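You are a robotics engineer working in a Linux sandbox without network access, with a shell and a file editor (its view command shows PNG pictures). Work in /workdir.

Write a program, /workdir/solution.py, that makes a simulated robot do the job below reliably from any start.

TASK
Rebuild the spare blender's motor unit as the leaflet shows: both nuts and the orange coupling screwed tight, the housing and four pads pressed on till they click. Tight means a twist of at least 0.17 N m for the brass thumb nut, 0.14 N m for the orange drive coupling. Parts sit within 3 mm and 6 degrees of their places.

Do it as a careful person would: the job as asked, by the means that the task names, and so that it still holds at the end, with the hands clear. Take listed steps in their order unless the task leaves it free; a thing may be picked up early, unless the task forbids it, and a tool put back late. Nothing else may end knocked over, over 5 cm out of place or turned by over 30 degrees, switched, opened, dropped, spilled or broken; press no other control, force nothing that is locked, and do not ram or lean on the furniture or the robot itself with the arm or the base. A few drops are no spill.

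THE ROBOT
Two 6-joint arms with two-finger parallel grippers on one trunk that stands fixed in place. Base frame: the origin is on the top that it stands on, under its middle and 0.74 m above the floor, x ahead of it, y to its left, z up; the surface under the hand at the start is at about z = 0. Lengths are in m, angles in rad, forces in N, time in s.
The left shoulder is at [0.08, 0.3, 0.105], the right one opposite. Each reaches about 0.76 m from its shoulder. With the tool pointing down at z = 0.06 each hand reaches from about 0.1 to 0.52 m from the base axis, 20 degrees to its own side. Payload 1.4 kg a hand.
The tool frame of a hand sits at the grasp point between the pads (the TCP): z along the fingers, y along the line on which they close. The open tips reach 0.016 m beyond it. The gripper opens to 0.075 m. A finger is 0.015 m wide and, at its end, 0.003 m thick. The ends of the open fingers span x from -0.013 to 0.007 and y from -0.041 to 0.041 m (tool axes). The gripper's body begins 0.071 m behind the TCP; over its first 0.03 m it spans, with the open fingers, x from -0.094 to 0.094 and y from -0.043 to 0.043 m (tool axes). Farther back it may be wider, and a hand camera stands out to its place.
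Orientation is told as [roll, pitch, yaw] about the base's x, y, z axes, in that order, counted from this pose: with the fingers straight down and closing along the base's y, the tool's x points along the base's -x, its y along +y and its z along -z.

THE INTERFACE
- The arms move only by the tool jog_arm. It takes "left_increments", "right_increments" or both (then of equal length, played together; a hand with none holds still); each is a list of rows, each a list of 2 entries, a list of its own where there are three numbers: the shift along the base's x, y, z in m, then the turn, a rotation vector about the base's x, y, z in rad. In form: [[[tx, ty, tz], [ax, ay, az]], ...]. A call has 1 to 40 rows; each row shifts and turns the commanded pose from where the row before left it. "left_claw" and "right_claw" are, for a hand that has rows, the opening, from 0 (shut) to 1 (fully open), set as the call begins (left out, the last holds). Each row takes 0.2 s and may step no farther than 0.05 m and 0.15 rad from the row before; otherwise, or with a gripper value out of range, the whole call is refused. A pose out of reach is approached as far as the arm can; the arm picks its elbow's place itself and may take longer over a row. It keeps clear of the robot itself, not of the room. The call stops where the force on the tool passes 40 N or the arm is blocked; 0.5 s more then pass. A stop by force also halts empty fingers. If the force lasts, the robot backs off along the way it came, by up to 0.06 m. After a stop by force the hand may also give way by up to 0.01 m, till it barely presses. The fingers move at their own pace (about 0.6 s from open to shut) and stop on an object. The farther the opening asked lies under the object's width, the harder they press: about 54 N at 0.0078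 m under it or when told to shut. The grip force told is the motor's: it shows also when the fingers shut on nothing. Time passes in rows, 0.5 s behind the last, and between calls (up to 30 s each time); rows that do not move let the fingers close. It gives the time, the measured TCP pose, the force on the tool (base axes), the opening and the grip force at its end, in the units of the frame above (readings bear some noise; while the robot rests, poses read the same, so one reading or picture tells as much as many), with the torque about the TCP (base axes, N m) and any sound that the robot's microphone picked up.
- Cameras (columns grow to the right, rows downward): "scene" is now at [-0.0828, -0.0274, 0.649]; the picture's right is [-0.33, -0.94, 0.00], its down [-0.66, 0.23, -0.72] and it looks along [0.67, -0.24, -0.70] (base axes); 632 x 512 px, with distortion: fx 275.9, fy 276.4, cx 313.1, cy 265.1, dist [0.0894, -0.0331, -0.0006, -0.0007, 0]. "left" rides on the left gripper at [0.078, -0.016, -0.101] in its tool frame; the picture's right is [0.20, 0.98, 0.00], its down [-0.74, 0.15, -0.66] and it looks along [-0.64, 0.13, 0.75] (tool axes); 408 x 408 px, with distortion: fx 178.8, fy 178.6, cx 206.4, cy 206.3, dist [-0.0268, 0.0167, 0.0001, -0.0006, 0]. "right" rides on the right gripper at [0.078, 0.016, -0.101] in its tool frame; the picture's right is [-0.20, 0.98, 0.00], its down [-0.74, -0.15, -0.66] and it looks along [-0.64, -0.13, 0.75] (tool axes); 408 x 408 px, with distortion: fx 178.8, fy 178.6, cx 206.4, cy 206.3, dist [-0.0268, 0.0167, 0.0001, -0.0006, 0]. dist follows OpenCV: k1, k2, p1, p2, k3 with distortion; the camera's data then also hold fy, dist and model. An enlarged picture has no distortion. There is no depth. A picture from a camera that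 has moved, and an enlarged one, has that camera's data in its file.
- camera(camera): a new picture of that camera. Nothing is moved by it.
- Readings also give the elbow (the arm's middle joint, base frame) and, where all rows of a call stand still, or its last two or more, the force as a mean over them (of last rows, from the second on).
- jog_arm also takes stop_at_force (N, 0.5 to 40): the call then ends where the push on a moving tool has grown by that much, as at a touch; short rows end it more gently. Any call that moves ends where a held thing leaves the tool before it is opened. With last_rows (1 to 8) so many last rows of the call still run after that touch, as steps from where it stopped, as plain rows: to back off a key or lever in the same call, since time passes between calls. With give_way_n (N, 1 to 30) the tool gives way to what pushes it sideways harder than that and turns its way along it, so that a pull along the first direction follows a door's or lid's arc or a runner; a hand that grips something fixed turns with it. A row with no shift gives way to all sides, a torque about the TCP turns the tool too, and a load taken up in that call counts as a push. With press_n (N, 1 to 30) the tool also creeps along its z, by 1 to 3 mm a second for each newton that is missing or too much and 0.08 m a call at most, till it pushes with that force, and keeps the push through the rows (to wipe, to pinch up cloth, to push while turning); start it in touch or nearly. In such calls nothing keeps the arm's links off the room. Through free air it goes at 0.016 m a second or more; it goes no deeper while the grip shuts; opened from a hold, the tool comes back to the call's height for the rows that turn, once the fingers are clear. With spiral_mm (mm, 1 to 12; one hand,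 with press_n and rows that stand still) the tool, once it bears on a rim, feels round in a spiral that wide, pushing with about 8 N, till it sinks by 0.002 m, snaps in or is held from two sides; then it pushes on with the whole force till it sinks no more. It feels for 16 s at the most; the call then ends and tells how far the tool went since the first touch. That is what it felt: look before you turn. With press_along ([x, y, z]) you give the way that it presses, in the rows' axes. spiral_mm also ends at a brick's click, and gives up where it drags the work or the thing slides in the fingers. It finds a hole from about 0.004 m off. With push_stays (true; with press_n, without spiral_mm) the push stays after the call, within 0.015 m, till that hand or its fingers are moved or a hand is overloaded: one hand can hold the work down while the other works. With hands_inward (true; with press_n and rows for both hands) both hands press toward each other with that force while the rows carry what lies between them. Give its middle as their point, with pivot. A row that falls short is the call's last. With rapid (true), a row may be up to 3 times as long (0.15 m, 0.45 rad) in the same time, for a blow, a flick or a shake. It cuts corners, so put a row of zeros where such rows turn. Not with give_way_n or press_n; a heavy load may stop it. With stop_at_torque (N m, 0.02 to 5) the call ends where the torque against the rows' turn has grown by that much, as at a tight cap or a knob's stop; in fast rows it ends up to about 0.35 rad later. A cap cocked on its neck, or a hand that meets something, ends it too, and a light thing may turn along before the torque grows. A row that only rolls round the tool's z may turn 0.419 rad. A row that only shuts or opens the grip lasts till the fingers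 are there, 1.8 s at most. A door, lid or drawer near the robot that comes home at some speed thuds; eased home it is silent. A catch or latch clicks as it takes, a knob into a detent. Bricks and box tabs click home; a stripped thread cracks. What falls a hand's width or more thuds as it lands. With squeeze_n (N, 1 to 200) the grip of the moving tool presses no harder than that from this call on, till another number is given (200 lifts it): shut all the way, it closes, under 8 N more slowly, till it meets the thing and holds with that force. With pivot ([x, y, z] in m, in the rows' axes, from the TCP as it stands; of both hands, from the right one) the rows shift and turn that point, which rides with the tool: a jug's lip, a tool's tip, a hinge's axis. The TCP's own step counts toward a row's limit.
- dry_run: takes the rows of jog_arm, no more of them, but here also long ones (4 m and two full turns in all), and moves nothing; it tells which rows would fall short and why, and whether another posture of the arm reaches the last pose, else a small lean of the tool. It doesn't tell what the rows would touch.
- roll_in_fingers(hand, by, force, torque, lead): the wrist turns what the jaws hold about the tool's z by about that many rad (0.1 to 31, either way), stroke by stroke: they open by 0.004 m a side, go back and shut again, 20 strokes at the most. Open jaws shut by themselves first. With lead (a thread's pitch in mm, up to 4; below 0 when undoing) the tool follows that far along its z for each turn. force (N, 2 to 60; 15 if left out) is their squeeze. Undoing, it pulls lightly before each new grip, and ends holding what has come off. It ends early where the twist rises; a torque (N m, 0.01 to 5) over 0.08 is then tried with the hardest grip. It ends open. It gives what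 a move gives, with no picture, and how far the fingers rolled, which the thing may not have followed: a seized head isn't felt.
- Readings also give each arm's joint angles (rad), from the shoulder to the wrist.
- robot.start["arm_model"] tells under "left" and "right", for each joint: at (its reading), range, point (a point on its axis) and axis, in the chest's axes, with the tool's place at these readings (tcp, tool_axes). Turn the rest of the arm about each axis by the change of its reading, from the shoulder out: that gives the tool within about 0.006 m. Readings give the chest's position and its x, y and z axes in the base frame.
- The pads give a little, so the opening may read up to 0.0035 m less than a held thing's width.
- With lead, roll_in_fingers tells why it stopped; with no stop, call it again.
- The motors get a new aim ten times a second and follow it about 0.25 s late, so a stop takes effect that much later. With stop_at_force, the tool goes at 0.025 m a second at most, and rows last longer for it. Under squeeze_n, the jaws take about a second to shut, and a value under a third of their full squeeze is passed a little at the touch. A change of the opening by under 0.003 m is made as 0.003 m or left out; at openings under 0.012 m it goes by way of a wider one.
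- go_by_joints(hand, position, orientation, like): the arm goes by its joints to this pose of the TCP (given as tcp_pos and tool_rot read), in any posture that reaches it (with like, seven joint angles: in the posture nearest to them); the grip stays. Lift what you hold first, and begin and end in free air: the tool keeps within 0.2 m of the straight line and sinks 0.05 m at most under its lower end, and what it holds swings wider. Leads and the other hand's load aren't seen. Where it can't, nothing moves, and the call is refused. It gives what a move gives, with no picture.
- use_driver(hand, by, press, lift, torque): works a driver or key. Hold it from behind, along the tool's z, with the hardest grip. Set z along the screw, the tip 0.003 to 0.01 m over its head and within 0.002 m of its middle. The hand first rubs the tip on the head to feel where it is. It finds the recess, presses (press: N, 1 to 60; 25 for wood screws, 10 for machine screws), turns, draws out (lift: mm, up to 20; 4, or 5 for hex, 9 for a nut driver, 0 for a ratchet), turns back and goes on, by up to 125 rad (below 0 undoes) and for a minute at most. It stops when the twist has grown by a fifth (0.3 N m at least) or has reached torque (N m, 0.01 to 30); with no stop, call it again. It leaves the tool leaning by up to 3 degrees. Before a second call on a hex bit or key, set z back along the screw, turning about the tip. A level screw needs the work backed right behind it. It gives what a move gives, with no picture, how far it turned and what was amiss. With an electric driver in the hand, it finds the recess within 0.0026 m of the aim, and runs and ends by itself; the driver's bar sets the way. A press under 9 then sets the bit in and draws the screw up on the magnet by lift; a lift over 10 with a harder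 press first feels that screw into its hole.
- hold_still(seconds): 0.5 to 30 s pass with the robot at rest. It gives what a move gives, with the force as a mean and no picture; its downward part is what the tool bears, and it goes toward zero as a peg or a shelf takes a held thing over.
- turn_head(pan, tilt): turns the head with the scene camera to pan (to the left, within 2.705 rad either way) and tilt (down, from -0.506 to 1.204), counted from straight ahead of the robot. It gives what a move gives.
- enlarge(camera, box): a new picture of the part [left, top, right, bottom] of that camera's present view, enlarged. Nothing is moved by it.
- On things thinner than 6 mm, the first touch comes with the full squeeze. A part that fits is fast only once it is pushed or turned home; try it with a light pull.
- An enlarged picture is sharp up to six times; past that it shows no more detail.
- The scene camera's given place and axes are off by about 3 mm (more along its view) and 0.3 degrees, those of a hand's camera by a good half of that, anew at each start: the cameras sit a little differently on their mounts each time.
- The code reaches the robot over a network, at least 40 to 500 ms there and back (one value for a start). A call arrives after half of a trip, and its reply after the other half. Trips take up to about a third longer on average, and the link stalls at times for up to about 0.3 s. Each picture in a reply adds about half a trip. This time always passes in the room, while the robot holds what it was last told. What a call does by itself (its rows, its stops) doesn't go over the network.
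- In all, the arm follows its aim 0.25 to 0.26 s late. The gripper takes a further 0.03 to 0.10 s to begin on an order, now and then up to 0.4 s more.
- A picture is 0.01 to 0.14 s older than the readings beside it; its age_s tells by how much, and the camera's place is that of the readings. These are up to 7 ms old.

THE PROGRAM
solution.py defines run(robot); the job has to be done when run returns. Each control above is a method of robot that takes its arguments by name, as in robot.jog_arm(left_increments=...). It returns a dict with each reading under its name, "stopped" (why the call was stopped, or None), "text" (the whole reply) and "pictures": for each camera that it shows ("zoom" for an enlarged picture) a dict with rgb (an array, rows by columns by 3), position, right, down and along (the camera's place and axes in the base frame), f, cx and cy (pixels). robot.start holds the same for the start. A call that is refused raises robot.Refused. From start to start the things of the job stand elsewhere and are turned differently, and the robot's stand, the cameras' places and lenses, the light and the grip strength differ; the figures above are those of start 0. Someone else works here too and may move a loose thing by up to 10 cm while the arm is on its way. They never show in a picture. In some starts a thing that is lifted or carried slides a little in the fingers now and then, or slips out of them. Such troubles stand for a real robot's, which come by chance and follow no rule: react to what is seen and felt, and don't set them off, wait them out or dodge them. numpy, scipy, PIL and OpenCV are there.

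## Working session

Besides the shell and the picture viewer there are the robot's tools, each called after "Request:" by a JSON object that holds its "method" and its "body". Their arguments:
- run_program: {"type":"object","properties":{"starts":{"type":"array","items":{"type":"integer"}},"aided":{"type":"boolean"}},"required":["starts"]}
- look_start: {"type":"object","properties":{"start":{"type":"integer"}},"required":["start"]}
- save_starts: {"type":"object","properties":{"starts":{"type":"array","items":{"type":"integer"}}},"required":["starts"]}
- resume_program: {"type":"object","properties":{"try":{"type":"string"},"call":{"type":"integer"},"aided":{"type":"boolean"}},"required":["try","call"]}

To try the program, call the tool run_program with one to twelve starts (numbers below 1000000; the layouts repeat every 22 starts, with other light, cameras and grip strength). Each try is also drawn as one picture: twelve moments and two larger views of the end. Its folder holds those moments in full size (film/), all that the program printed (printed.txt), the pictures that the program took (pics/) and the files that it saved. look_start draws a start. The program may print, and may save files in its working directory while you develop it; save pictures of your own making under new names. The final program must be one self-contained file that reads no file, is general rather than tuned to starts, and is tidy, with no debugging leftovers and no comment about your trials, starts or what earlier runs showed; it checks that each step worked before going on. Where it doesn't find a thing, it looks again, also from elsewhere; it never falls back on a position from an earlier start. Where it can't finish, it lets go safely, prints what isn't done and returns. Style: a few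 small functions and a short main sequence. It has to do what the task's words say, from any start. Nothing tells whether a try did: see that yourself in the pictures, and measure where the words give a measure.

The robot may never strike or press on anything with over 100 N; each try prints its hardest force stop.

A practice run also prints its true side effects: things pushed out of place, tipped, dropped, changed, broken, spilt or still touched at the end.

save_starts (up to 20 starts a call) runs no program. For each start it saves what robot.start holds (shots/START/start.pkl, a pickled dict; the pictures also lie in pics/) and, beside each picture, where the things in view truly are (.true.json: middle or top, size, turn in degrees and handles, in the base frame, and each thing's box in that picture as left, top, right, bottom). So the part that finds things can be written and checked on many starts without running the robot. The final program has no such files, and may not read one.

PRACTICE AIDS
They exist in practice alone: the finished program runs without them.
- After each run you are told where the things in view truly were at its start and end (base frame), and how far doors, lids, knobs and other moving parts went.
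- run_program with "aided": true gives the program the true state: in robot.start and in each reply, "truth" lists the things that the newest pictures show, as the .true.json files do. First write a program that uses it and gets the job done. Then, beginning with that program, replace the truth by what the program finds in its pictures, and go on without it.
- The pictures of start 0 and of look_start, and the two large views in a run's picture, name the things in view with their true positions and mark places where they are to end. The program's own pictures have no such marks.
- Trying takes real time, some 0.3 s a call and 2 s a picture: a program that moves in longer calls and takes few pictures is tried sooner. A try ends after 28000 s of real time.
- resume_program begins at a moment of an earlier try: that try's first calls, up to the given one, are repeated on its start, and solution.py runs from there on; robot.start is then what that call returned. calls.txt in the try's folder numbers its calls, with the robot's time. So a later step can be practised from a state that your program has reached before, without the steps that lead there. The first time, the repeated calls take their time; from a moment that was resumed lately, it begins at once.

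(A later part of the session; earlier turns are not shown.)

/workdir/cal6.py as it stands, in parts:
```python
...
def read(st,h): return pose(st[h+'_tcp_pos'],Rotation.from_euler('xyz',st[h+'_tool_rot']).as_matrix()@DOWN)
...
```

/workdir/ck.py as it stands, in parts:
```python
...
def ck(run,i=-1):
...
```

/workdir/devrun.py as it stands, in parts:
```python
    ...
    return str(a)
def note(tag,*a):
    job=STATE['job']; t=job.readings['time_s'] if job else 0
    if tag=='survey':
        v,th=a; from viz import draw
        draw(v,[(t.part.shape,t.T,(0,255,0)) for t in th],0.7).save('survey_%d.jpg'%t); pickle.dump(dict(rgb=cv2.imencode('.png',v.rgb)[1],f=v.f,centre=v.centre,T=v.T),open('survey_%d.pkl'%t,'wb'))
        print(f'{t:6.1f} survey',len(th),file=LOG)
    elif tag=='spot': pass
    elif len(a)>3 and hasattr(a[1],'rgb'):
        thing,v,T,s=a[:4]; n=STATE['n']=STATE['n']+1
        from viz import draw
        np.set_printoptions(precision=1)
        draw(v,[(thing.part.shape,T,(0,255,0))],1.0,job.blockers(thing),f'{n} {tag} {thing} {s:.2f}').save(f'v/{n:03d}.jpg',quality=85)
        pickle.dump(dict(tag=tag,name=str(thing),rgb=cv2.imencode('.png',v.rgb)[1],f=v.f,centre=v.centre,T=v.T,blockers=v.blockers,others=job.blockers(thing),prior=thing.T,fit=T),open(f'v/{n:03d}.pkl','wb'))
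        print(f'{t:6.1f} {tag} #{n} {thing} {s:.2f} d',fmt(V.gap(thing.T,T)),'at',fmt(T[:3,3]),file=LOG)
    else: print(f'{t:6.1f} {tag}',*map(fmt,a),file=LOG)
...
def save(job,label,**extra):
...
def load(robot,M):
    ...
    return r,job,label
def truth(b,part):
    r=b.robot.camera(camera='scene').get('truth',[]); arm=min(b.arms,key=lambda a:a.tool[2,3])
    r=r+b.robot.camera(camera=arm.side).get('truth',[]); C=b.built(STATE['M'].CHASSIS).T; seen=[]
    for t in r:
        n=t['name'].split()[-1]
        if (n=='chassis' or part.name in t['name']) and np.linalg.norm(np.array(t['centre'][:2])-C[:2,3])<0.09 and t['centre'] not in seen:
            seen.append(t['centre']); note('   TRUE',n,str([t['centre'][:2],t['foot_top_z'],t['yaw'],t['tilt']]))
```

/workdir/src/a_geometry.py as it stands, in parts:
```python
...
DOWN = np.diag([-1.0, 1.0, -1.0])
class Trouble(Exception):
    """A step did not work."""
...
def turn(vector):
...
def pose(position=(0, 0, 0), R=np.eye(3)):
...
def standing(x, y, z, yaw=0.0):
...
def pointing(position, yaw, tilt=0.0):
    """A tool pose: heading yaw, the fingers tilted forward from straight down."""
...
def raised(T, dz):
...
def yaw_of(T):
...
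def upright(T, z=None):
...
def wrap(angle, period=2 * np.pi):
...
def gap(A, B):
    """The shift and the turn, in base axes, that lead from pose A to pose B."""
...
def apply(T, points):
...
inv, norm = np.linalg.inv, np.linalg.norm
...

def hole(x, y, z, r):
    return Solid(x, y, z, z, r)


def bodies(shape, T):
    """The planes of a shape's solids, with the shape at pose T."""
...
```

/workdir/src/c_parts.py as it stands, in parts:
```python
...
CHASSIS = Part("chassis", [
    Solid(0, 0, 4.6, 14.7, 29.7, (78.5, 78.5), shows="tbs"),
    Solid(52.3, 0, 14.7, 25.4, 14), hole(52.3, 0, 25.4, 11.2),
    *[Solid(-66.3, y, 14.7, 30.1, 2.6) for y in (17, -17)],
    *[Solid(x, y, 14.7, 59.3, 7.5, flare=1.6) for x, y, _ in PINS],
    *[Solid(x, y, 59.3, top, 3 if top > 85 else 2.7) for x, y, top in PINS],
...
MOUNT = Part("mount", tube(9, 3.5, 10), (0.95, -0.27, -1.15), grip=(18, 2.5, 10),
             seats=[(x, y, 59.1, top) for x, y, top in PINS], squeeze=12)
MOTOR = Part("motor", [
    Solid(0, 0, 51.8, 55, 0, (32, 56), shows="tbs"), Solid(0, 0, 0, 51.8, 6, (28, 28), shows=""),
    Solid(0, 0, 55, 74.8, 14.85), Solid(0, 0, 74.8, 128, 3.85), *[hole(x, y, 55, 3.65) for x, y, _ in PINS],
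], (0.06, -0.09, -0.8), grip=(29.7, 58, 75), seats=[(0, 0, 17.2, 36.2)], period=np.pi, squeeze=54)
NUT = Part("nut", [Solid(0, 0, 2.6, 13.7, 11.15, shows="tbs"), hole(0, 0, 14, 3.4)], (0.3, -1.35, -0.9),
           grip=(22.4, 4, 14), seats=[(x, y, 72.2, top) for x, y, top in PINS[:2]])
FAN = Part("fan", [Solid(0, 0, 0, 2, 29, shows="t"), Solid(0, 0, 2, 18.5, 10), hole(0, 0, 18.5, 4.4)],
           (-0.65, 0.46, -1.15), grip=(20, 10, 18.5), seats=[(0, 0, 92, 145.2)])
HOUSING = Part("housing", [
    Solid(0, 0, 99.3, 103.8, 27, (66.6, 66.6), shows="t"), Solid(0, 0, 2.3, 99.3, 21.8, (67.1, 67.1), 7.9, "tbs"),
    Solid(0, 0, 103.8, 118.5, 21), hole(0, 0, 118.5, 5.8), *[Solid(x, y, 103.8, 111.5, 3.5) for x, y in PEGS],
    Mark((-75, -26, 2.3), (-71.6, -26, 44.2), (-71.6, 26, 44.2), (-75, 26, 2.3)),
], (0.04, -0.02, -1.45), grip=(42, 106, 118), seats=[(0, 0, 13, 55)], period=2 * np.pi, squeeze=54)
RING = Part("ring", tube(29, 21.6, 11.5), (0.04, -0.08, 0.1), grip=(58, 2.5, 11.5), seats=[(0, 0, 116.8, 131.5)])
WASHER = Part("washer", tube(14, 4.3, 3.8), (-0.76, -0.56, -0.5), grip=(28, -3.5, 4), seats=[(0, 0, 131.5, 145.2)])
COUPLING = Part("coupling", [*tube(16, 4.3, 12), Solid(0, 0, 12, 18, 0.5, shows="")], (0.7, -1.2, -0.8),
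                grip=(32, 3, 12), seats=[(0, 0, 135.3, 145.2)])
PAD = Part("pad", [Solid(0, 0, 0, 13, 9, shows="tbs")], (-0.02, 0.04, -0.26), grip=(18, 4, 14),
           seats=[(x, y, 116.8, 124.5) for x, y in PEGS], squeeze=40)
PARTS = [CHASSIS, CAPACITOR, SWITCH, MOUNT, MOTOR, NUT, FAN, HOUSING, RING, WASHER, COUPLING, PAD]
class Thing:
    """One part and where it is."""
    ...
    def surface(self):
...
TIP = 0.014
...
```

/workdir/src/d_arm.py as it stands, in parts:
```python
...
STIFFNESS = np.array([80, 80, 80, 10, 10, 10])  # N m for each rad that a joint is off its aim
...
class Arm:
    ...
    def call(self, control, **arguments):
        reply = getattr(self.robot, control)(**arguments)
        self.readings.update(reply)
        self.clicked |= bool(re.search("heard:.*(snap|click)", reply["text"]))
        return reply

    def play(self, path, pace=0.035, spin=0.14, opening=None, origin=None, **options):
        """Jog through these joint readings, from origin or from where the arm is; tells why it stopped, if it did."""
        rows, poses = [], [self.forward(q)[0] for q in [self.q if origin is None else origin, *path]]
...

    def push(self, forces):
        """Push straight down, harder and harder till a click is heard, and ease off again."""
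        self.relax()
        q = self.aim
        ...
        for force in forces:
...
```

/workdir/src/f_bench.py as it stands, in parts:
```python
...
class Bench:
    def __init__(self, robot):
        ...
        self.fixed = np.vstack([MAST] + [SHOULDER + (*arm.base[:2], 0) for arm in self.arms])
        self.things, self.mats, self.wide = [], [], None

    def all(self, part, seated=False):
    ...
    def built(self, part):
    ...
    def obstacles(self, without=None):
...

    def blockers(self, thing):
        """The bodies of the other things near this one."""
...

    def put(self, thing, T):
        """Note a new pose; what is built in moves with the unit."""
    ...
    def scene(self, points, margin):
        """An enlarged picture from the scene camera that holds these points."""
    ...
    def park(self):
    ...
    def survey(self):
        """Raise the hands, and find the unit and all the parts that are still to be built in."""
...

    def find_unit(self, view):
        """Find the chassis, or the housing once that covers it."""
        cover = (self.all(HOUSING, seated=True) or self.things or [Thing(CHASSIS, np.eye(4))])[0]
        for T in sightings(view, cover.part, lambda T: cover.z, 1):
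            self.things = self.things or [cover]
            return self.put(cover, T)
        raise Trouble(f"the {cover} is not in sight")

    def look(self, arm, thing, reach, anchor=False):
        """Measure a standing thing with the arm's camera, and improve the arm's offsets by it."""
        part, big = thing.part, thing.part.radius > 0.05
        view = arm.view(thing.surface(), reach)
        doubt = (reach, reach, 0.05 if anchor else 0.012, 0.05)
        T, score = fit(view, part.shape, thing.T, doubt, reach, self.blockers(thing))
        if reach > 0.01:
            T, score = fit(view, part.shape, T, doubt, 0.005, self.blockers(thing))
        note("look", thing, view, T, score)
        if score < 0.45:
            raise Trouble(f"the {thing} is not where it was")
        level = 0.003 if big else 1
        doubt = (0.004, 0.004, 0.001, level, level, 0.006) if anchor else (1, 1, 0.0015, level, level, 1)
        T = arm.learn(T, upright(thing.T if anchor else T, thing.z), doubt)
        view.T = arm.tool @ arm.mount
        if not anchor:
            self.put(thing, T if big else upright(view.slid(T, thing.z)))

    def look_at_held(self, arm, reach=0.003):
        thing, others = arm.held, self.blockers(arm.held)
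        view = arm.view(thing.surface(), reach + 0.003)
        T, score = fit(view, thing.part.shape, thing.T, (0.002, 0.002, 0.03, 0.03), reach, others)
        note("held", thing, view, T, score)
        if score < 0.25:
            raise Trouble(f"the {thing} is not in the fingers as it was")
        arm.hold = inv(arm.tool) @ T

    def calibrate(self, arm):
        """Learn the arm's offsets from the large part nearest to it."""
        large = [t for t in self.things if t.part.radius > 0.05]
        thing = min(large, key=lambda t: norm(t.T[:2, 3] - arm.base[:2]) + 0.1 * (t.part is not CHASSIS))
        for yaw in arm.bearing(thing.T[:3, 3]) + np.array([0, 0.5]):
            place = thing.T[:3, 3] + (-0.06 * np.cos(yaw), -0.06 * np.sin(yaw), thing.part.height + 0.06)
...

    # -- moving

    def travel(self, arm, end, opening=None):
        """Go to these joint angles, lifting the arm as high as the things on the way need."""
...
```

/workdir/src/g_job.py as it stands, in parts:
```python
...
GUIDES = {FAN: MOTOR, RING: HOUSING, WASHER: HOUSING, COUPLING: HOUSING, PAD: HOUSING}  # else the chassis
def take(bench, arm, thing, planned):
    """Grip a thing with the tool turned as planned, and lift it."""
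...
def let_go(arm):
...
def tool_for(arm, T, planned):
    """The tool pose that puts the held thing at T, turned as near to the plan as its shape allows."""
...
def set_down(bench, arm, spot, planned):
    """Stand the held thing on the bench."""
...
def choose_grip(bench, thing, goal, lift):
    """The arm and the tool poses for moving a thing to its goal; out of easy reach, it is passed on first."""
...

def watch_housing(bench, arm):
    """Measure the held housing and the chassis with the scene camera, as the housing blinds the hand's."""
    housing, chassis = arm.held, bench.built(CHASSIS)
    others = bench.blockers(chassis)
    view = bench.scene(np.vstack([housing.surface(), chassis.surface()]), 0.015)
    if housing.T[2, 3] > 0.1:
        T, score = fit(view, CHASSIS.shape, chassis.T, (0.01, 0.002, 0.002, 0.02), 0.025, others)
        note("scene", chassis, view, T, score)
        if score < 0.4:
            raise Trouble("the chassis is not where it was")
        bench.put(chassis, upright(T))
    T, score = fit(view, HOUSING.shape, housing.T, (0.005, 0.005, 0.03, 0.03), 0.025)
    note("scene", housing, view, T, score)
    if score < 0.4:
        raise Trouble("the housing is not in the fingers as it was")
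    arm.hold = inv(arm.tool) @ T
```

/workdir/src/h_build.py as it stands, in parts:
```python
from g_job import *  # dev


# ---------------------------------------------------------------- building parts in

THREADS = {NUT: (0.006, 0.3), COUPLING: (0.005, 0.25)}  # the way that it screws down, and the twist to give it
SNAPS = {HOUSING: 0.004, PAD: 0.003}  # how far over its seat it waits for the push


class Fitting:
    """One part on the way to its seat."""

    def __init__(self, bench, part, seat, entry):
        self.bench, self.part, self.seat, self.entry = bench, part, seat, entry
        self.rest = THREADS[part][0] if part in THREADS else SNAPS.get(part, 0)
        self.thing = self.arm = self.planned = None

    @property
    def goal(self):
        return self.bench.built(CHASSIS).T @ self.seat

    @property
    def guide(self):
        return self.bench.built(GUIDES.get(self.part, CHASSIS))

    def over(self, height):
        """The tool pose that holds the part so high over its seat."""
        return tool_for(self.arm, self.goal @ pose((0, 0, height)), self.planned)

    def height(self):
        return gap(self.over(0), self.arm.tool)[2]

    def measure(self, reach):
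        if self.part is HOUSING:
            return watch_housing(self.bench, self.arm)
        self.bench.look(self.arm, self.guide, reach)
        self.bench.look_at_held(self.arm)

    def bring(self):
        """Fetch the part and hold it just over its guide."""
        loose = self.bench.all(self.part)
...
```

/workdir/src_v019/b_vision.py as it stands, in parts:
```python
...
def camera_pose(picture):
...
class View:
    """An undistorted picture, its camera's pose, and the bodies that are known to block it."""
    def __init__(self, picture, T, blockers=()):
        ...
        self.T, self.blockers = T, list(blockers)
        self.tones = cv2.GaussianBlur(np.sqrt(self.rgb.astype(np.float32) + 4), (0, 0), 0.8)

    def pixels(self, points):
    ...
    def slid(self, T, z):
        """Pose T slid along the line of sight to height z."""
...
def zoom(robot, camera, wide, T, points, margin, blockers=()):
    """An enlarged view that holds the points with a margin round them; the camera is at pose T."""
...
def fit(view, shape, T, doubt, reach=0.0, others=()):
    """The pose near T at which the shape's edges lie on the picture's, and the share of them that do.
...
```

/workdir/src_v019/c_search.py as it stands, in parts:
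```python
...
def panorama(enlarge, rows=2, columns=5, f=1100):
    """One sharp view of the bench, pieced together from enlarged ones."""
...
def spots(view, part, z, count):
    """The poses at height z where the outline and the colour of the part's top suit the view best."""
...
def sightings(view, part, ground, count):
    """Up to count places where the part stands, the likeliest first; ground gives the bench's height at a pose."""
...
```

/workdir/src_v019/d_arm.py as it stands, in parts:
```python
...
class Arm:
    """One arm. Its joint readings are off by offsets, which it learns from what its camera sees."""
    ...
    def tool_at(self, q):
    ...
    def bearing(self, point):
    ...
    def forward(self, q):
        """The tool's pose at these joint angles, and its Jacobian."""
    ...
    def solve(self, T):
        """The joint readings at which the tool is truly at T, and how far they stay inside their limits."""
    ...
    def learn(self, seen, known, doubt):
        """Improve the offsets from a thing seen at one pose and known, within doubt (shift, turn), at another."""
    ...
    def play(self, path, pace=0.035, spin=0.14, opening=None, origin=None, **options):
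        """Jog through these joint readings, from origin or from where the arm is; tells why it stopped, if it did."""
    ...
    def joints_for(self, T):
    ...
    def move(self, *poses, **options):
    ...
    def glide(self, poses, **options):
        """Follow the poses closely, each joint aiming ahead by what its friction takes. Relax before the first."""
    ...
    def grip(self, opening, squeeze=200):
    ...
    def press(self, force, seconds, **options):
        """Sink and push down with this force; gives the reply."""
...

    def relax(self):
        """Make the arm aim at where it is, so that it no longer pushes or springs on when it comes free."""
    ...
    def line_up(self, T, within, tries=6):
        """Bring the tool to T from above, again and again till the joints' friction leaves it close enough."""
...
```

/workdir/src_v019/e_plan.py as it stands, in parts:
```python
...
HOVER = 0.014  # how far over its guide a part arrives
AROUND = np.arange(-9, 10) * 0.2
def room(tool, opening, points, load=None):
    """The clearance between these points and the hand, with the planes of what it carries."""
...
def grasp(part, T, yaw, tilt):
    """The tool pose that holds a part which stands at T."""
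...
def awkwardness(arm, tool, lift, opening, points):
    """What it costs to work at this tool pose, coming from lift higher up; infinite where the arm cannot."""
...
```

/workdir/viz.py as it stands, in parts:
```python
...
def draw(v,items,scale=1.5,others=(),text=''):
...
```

```bash
cd /workdir
python3 - <<'EOF'
def sub(f,a,b):
    s=open(f).read(); assert s.count(a)==1,(f,a,s.count(a)); open(f,'w').write(s.replace(a,b))
def cut(f,a,b,new):
    s=open(f).read(); i=s.index(a); j=s.index(b,i) if b else len(s); open(f,'w').write(s[:i]+new+s[j:])
f='src/a_geometry.py'
sub(f,'''def hole(x, y, z, r):''','''class Shield(Wire):
    """A body that hides edges and shows none."""

    def __init__(self, planes):
        self.lines, self.planes = [], planes


def hole(x, y, z, r):''')
f='src/c_parts.py'
sub(f,'seats=[(0, 0, 17.2, 36.2)]','seats=[(0, 0, 17.6, 36.2)]')
sub(f,'seats=[(0, 0, 92, 145.2)]','seats=[(0, 0, 92.3, 145.6)]')
sub(f,'seats=[(0, 0, 13, 55)]','seats=[(0, 0, 14, 55)]')
sub(f,'seats=[(0, 0, 116.8, 131.5)]','seats=[(0, 0, 118, 132.5)]')
sub(f,'seats=[(0, 0, 131.5, 145.2)]','seats=[(0, 0, 132.5, 146)]')
sub(f,'seats=[(0, 0, 135.3, 145.2)]','seats=[(0, 0, 136.3, 146)]')
sub(f,'(x, y, 116.8, 124.5)','(x, y, 118.5, 125.5)')
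f='src/d_arm.py'
sub(f,'''        self.clicked |= bool(re.search("heard:.*(snap|click)", reply["text"]))
''','''        self.clicked |= bool(re.search("heard:.*(snap|click)", reply["text"]))
        if self.held and self.opening < self.held.part.width / 2:
            lost, self.held = self.held, None
            raise Trouble(f"the {lost} slipped out of the fingers")
''')
cut(f,'    def push(self','    def relax','''    def give(self, q):
        """How far the joints' aims have to lead for each newton of a push straight down."""
        return -self.forward(q + self.offsets)[1][2] / STIFFNESS

    def strength(self, q):
        """The hardest push down that the arm can give at these joint angles."""
        return min(35, 0.12 / -(self.forward(q + self.offsets)[1][2] @ self.give(q)))

    def push(self, least):
        """Push straight down, harder and harder till a click is heard, and ease off again."""
        self.relax()
        q = self.aim
        for force in np.linspace(least - 8, min(least + 10, self.strength(q)), 5):
            if self.clicked or self.play([q + self.give(q) * force] * 2, 0.008, 0.04, origin=self.aim):
                break
            note("pushed", force, gap(self.tool_at(q), self.tool), self.readings[self.side + "_ft_force"])
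        self.relax()

''')
f='src/f_bench.py'
sub(f,'''        self.things, self.mats, self.wide = [], [], None
''','''        self.things, self.mats, self.wide, self.calibrated = [], [], None, False
''')
cut(f,'    def blockers(self','    def put(self','')
cut(f,'    def find_unit(self','    # -- moving','''    def find_unit(self, view):
        """Find the chassis, or the housing once that covers it."""
        if self.things:
            cover = (self.all(HOUSING, seated=True) or self.things)[0]
            places = [T @ standing(0, 0, 0, wrap(yaw_of(T) - yaw_of(cover.T), np.pi / 2) - yaw_of(T) + yaw_of(cover.T))
                      for T, _ in spots(view, cover.part, cover.z, 2)]
            T, score = max((self.locate(view, cover, (0.01, 0.001, 0.002, 0.05), 0.025, T) for T in [cover.T, *places]),
                           key=lambda f: f[1])
            note("unit", cover, view, T, score)
            if score > 0.45:
                return self.put(cover, view.slid(upright(T), cover.z))
        else:
            for T in sightings(view, CHASSIS, lambda T: 0, 1):
                return self.things.append(Thing(CHASSIS, T))
        raise Trouble("the unit is not in sight")

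    def locate(self, view, thing, doubt, reach, near=None):
        """Fit a thing to a view, allowing for what stands round it and for what the hands hold."""
        held = [arm.held for arm in self.arms if arm.held]
        for arm in self.arms:
            if arm.held:
                arm.held.T = arm.tool @ arm.hold
        others = [t for t in self.things if t is not thing and norm(gap(t.T, thing.T)[:2]) < 0.2]
        shape = thing.part.shape + [Shield(b @ thing.T) for t in others if t not in held for b in t.bodies()]
        carried = [b for t in others if t in held for b in t.bodies()]
        T, score = fit(view, shape, thing.T if near is None else near, doubt, reach, carried)
        return fit(view, shape, T, doubt, 0.005, carried) if reach > 0.01 else (T, score)

    def look(self, arm, thing, reach, anchor=False):
        """Measure a standing thing with the arm's camera, and improve the arm's offsets by it."""
        big = thing.part.radius > 0.05
        view = arm.view(thing.surface(), reach)
        T, score = self.locate(view, thing, (reach, reach, 0.05 if anchor else 0.012, 0.05), reach)
        note("look", thing, view, T, score)
        if score < 0.45:
            raise Trouble(f"the {thing} is not where it was")
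        level = 0.003 if big else 1
        doubt = (0.004, 0.004, 0.001, level, level, 0.006) if anchor else (1, 1, 0.0015, level, level, 1)
        T = arm.learn(T, upright(thing.T if anchor else T, thing.z), doubt)
        view.T = arm.tool @ arm.mount
        if not anchor:
            self.put(thing, T if big else upright(view.slid(T, thing.z)))

    def look_at_held(self, arm):
        thing = arm.held
        view = arm.view(apply(arm.tool @ arm.hold, thing.part.surface), 0.008)
        T, score = self.locate(view, thing, (0.002, 0.002, 0.03, 0.03), 0.004)
        note("held", thing, view, T, score)
        if score < 0.25:
            raise Trouble(f"the {thing} is not in the fingers as it was")
        arm.hold = inv(arm.tool) @ T

    def calibrate(self):
        """Learn each arm's offsets from the large part nearest to it."""
        large = [t for t in self.things if t.part.radius > 0.05]
        for arm in self.arms:
            thing = min(large, key=lambda t: norm(t.T[:2, 3] - arm.base[:2]) + 0.1 * (t.part is not CHASSIS))
            if self.calibrated and norm(thing.T[:2, 3] - arm.base[:2]) > 0.5:
                continue
            arm.doubt = np.eye(6) * 0.03 ** 2
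            top = max(t.surface()[:, 2].max() for t in self.things if t is thing or t.seated and thing.seated)
            for yaw in arm.bearing(thing.T[:3, 3]) + np.array([0, 0.5]):
                place = (*thing.T[:2, 3] - 0.06 * np.array([np.cos(yaw), np.sin(yaw)]), top + 0.06)
                poses = [pointing(place, yaw, tilt) for tilt in np.arange(0.1, 1, 0.1)]
                self.travel(arm, arm.joints_for(next((T for T in poses if arm.solve(T)[1] > 0.1), poses[-1])))
                self.look(arm, thing, 0.035, anchor=True)
                note("offsets", arm.offsets)
        self.calibrated = True

''')
f='src/g_job.py'
cut(f,'def watch_housing',None,'''def watch_housing(bench, arm):
    """Measure the held housing and the chassis with the scene camera, as the housing blinds the hand's."""
    housing, chassis, T = arm.held, bench.built(CHASSIS), arm.tool @ arm.hold
    view = bench.scene(np.vstack([apply(T, HOUSING.surface), chassis.surface()]), 0.015)
    if T[2, 3] > 0.1:
        T, score = bench.locate(view, chassis, (0.01, 0.002, 0.002, 0.02), 0.025)
        note("scene", chassis, view, T, score)
        if score < 0.4:
            raise Trouble("the chassis is not where it was")
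        bench.put(chassis, upright(T))
    T, score = bench.locate(view, housing, (0.005, 0.005, 0.03, 0.03), 0.025)
    note("scene", housing, view, T, score)
    if score < 0.4:
        raise Trouble("the housing is not in the fingers as it was")
    arm.hold = inv(arm.tool) @ T
''')
open('src/h_build.py','w').write('''from g_job import *  # dev


# ---------------------------------------------------------------- building parts in

WAITS = {NUT: 0.006, COUPLING: 0.005, HOUSING: 0.003, PAD: 0.002}  # how far over its seat a part comes to rest
TWISTS = {NUT: 0.3, COUPLING: 0.25}  # the torque at which screwing ends, with a margin for the wrist's friction
PUSHES = {HOUSING: 28, PAD: 18}  # about the force that makes it click


class Fitting:
    """One part on the way to its seat."""

    def __init__(self, bench, part, seat, entry):
        self.bench, self.part, self.seat, self.entry, self.rest = bench, part, seat, entry, WAITS.get(part, 0)
        self.thing = self.arm = self.planned = None

    @property
    def goal(self):
        return self.bench.built(CHASSIS).T @ self.seat

    @property
    def guide(self):
        """The built part that this one is lined up by."""
        return self.bench.built(GUIDES.get(self.part, CHASSIS))

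    def over(self, height):
        """The tool pose that holds the part so high over its seat."""
        return tool_for(self.arm, self.goal @ pose((0, 0, height)), self.planned)

    def height(self):
        return gap(self.over(0), self.arm.tool)[2]

    def measure(self, reach):
        if self.part is HOUSING:
            return watch_housing(self.bench, self.arm)
        self.bench.look(self.arm, self.guide, reach)
        self.bench.look_at_held(self.arm)

    def bring(self):
        """Fetch the part and hold it just over its guide."""
        loose = self.bench.all(self.part)
        if not loose:
            raise Trouble(f"no {self.part.name} is in sight")
        self.thing = min(loose, key=lambda t: norm(gap(t.T, self.goal)[:2]))
        lift = {MOTOR: 0.082, HOUSING: 0.14}.get(self.part, self.entry + HOVER)
        self.arm, pick, self.planned = choose_grip(self.bench, self.thing, self.goal, lift)
        take(self.bench, self.arm, self.thing, pick)
        self.bench.travel(self.arm, self.arm.joints_for(self.over(lift)))
        self.measure(0.025)
        if lift > self.entry + HOVER:
            self.arm.line_up(self.over(lift - 0.003), 0.0015)
            self.measure(0.004)
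            self.arm.move(self.over(self.entry + 0.01), pace=0.008)
            self.measure(0.004)

    def lower(self):
        """Slide the part down its guide, feeling round where it catches; tells whether it came to rest."""
        arm = self.arm
        arm.line_up(self.over(self.entry + 0.005), 0.001)
        self.measure(0.003)
        arm.line_up(self.over(self.entry + 0.002), 0.0007)
        for level in (self.entry - 0.007, self.rest - 0.003):
            if self.height() > max(level, self.rest) + 0.001:
                arm.move(raised(arm.tool, level - self.height()), pace=0.005)
                note("lowered", self.thing, "to", level, "at", self.miss(), arm.readings[arm.side + "_ft_force"])
            if self.height() > max(level, self.rest) + 0.004:
                arm.relax()
                found = arm.press(5, 0.6, spiral_mm=4)["stopped"]
                note("SPIRAL", self.thing, "at", self.miss())
                if not found:
                    arm.relax()
                    break
        self.measure(0.004)
        note("SEEN", self.thing, self.miss(), gap(self.over(0), arm.tool)[3:])
        return self.height() < self.rest + 0.004 and norm(gap(arm.tool @ arm.hold, self.goal)[:2]) < 0.004

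    def miss(self):  # dev
        return turn((0, 0, -yaw_of(self.arm.tool @ pose(R=DOWN)))) @ gap(self.over(0), self.arm.tool)[:3]  # dev

    def insert(self):
        """Put the part on its guide; a push fit is pushed home at once if this arm is strong enough there."""
        self.bring()
        arm = self.arm
        for other in self.bench.arms:
            other.clicked = False
        for _ in range(3):
            if self.lower() or arm.clicked:
                break
            arm.move(raised(arm.tool, self.entry + 0.015 - self.height()), pace=0.008)
        else:
            raise Trouble(f"the {self.thing} does not go on")
        if self.part in PUSHES and arm.strength(arm.q) > PUSHES[self.part] + 3:
            arm.push(PUSHES[self.part])
        let_go(arm)
        self.thing.T, self.thing.z, self.thing.seated = self.goal, self.seat[2, 3], True

    def press_home(self):
        """Press on the part with the finger ends, astride the shaft on the housing, till it clicks."""
        bench, part = self.bench, self.part
        opening, points = 0.024 * (part is HOUSING), bench.obstacles(self.thing)

        def touch(yaw, tilt, dz=0.0):
            return pointing(self.goal[:3, 3] + (0, 0, part.top + self.rest + dz), yaw, tilt) @ pose((-0.004, 0, -TIP))

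        def cost(arm, yaw, tilt):
            T = touch(yaw, tilt)
            return awkwardness(arm, T, 0.02, opening, points) + tilt - 0.1 * arm.strength(arm.solve(T)[0])

        arm, yaw, tilt = min(((arm, arm.bearing(self.goal[:3, 3]) + yaw, tilt) for arm in bench.arms
                              for yaw in AROUND[::3] for tilt in np.arange(0.1, 0.7, 0.1)), key=lambda p: cost(*p))
        self.arm, cover = arm, bench.built(HOUSING)
        bench.travel(arm, arm.joints_for(touch(yaw, tilt, 0.025)), opening)
        bench.look(arm, cover, 0.025)
        arm.line_up(touch(yaw, tilt, 0.008), 0.0015)
        bench.look(arm, cover, 0.004)
        arm.move(touch(yaw, tilt, 0.004), touch(yaw, tilt, -0.003), pace=0.004)
        note("touch", arm.side, tilt, gap(touch(yaw, tilt), arm.tool))
        arm.push(PUSHES[part])
        arm.move(raised(arm.tool, 0.025), pace=0.01)
        if not arm.clicked:
            raise Trouble(f"the {part.name} did not click")

    def check(self):
        """Look whether the part lies on its seat."""
        arm, thing = self.arm, self.thing
        for again in (False, True):
            if again:
                self.bench.look(arm, self.guide, 0.015)
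            view = arm.view(thing.surface())
            T, score = self.bench.locate(view, thing, (0.003, 0.003, 0.03, 0.03), 0.004)
            note("CHECK", thing, view, T, score)
            if score > 0.35 and norm(gap(T, thing.T)[:3]) < 0.004:
                return
        thing.seated = False
        raise Trouble(f"the {thing} is not on its seat")


# ---------------------------------------------------------------- screwing

def widest_stroke(arm, part, foot, points):
    """The longest run of grips round the part, anticlockwise, that the arm can swing through freely."""
    def free(T):
        return arm.solve(T)[1] > 0.08 and room(T, part.width + 0.012, points) > 0.004

    yaws = arm.bearing(foot[:3, 3]) + np.arange(-2, 2.05, 0.1)
    runs = [(tilt, list(run)) for tilt in (0, 0.1, 0.2, 0.3)
            for ok, run in itertools.groupby(yaws, lambda yaw: free(grasp(part, foot, yaw, tilt))) if ok]
    return max([(run[-1] - run[0] - 4 * tilt, tilt, run[0], run[-1]) for tilt, run in runs], default=(-9,))


def screw(fitting):
    """Run the part down its thread in quick strokes, then tighten it slowly with the hardest grip."""
    bench, part, way = fitting.bench, fitting.part, fitting.rest
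    points = bench.obstacles(fitting.thing)
    points = points[points[:, 2] > fitting.goal[2, 3] + part.top]
    plans = {arm: widest_stroke(arm, part, raised(fitting.goal, way / 3), points) for arm in bench.arms}
    arm = fitting.arm = max(plans, key=lambda a: plans[a][0] + 0.5 * (a is fitting.arm))
    note("strokes", arm.side, str(np.round(plans[arm], 2)))
    if len(plans[arm]) < 4:
        raise Trouble(f"no arm can turn the {part.name}")
    _, tilt, end, start = plans[arm]
    wide = part.width + 0.012

    def grip_at(yaw, dz=0.0):
        return grasp(part, raised(fitting.goal, way / 3 + dz), yaw, tilt)

    def swing(a, b, dz, step=0.4, **options):
        yaws = np.linspace(a, b, int(abs(b - a) / step) + 2)
        return arm.glide([grip_at(yaw, dz) for yaw in yaws], spin=0.44, rapid=step > 0.15, **options)

    def reach_back():
        yaw = start + wrap(yaw_of(arm.tool @ pose(R=DOWN)) - start + np.pi / 2) - np.pi / 2
        swing(yaw, start, 0, opening=wide)

    bench.travel(arm, arm.joints_for(grip_at(start, 0.025)), wide)
    bench.look(arm, fitting.guide, 0.025)
    arm.relax()
    arm.glide([grip_at(start, dz) for dz in (0.02, 0.01, 0)], squeeze_n=200)
    for stroke in range(int(70 / (start - end))):
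        stopped = swing(start, end, -0.004, opening=part.width - 0.004, stop_at_torque=0.12)
        note("stroke", stroke, gap(grip_at(end), arm.tool)[:3], arm.readings[arm.side + "_moment"], arm.opening)
        if stroke % 5 == 0: note("truth", part)  # dev
        if stopped or arm.readings[arm.side + "_moment"][2] > 0.2:
            arm.grip(wide)
            reach_back()
            arm.grip(0)
            stopped = swing(start, end, 0, 0.06, stop_at_torque=TWISTS[part])
            note("tighten", gap(grip_at(start), arm.tool), arm.readings[arm.side + "_moment"], arm.opening)
            if "torque" in stopped:
                arm.grip(wide)
                return arm.move(raised(arm.tool, 0.03), pace=0.01)
        reach_back()
    arm.move(raised(arm.tool, 0.03), pace=0.01)
    raise Trouble(f"the {part.name} does not come tight")


# ---------------------------------------------------------------- the job

def free_hands(bench):
    """Put back what the hands hold."""
    for arm in bench.arms:
        if arm.held:
            spot, tool = arm.taken_at
            arm.hold = inv(tool) @ spot
            arm.move(raised(arm.tool, 0.02), pace=0.01)
            set_down(bench, arm, spot, tool)


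def build_in(fitting):
    """Do what is still to be done for this part, and check it."""
    if not (fitting.thing and fitting.thing.seated):
        fitting.insert()
    if fitting.part in TWISTS:
        screw(fitting)
    if fitting.part not in PUSHES:
        fitting.check()
    elif not fitting.arm.clicked:
        fitting.press_home()


def persist(bench, fitting, tries=4):
    """Build a part in; after any trouble, look the bench over afresh and try again."""
    for failures in range(tries):
        try:
            if failures or not bench.things:
                free_hands(bench)
                bench.survey()
            if failures > 1 or not bench.calibrated:
                bench.calibrate()
            return build_in(fitting)
        except Trouble as trouble:
            note("TROUBLE", str(trouble))
            if failures == tries - 1:
                raise


def run(robot):
    bench = Bench(robot)
    todo = [Fitting(bench, part, *seat) for part in PARTS[1:] for seat in part.seats]
    try:
        while todo:
            persist(bench, todo[0])
            todo.pop(0)
    except (Trouble, robot.Refused) as trouble:
        print(f"Stopped because {trouble}. Not done: {', '.join(f.part.name for f in todo)}.")
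    free_hands(bench)
    bench.park()
''')
f='devrun.py'
sub(f,"job.blockers(thing),f'{n}","blockers(job,thing),f'{n}")
sub(f,"others=job.blockers(thing)","others=blockers(job,thing)")
sub(f,"def note(tag,*a):","def blockers(job,thing): return [b for t in job.things if t is not thing and np.linalg.norm(t.T[:2,3]-thing.T[:2,3])<0.2 for b in t.bodies()]\ndef note(tag,*a):")
sub(f,"    elif tag=='spot': pass\n","    elif tag=='spot': pass\n    elif tag=='truth': truth(job,a[0])\n")
sub(f,"draw(v,[(thing.part.shape,T,(0,255,0))],1.0,","draw(v,[(thing.part.shape,T,(0,255,0))],min(1.0,900/v.rgb.shape[1]),")
sub(f,"def truth(b,part):\n","def truth(b,part):\n    if 'truth' not in b.robot.start: return\n")
EOF
cat > solution.py <<'EOF'
import sys,traceback,resource; sys.path.insert(0,'/workdir')
from devrun import *
import h_build as M
from h_build import *
def run(robot):
    robot,b,label=load(robot,M)
    try:
        if b is None: b=STATE['job']=Bench(robot)
        for part in PARTS[1:]:
            for i,seat in list(enumerate(part.seats))[len(b.all(part,True)):]:
                if b.things and (i==0 or part is NUT): save(b,'before '+part.name)
                try: persist(b,Fitting(b,part,*seat),3)
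                except Trouble as t:
                    note('GAVE UP',part.name,str(t)); print('gave up',part.name,t); free_hands(b)
                    if part in (MOUNT,MOTOR,HOUSING): return
                truth(b,part)
        b.park(); note('DONE',resource.getrusage(0).ru_maxrss)
    except Exception: note('CRASH',traceback.format_exc())
EOF
cat > /tmp/t1.py <<'EOF'
import sys,resource,time; sys.path.insert(0,'/workdir')
from ck import *
import glob,json
from PIL import Image
b=ck('019_start6')
import os
fs=sorted(glob.glob('/workdir/runs/019_start6/pics/*zoom.json'))[-10:]
def pic(f):
    d=json.load(open(f)); d['rgb']=np.array(Image.open(f[:-4]+'png').convert('RGB')); return d
print(json.load(open(fs[0])).keys())
it=iter(fs)
def enl(*a):
    p=pic(next(it)); p.setdefault('f',p.get('fx')); return View(p,camera_pose(p))
v=panorama(enl)
builtins.note=lambda *a: print(a[0],[x for x in a[1:] if isinstance(x,(float,str))])
b.things=[t for t in b.things if t.seated]
print(b.things[0].T[:3,3]); t=time.time(); b.find_unit(v); print(b.things[0].T[:3,3],time.time()-t)
for part in PARTS[1:]:
    builtins.note=lambda *a:0
    print(part.name,[np.round(T[:3,3]*1000) for T in sightings(v,part,b.ground,len(part.seats)-len(b.all(part,True)))])
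print(resource.getrusage(0).ru_maxrss)
Image.fromarray(v.rgb).resize((1400,int(1400*v.rgb.shape[0]/v.rgb.shape[1]))).save('/tmp/a.png')
EOF
export OMP_NUM_THREADS=1 OPENBLAS_NUM_THREADS=1; python3 /tmp/t1.py; free -m
```

```text
/workdir/runs/019_start6/ck_315.0.pkl 188 before housing
dict_keys(['position', 'right', 'down', 'along', 'f', 'cx', 'cy', 'age_s'])
[ 0.3  0.1 -0. ]
unit [0.7435897435897436]
[0.3 0.1 0. ] 1.547553300857544
capacitor [array([305., 362.,   8.])]
switch [array([299., 281.,   8.])]
mount []
motor []
nut [array([308., 416.,   8.]), array([312., 471.,   8.])]
fan []
housing [array([ 428., -206.,    8.])]
ring [array([ 280., -185.,    8.])]
washer [array([ 360., -348.,   16.])]
coupling [array([ 281., -306.,    8.])]
pad [array([ 219., -198.,    8.]), array([ 217., -258.,    8.]), array([ 221., -137.,    8.]), array([ 215., -318.,    8.])]
280604
               total        used        free      shared  buff/cache   available
Mem:            3984         357        3569          13         278        3626
Swap:              0           0           0
```

```bash
cd /workdir; python3 - <<'EOF'
def sub(f,a,b):
    s=open(f).read(); assert s.count(a)==1,(f,a,s.count(a)); open(f,'w').write(s.replace(a,b))
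sub('src/b_vision.py','''        self.tones = cv2.GaussianBlur(np.sqrt(self.rgb.astype(np.float32) + 4), (0, 0), 0.8)
''','''
    @functools.cached_property
    def tones(self):
        return cv2.GaussianBlur(np.sqrt(self.rgb + np.float32(4)), (0, 0), 0.8)
''')
EOF
export OMP_NUM_THREADS=1 OPENBLAS_NUM_THREADS=1; python3 /tmp/t1.py | tail -1; python3 -m pyflakes src/h_build.py 2>/dev/null | grep -v "may be undefined" | head
```

```text
255644
```

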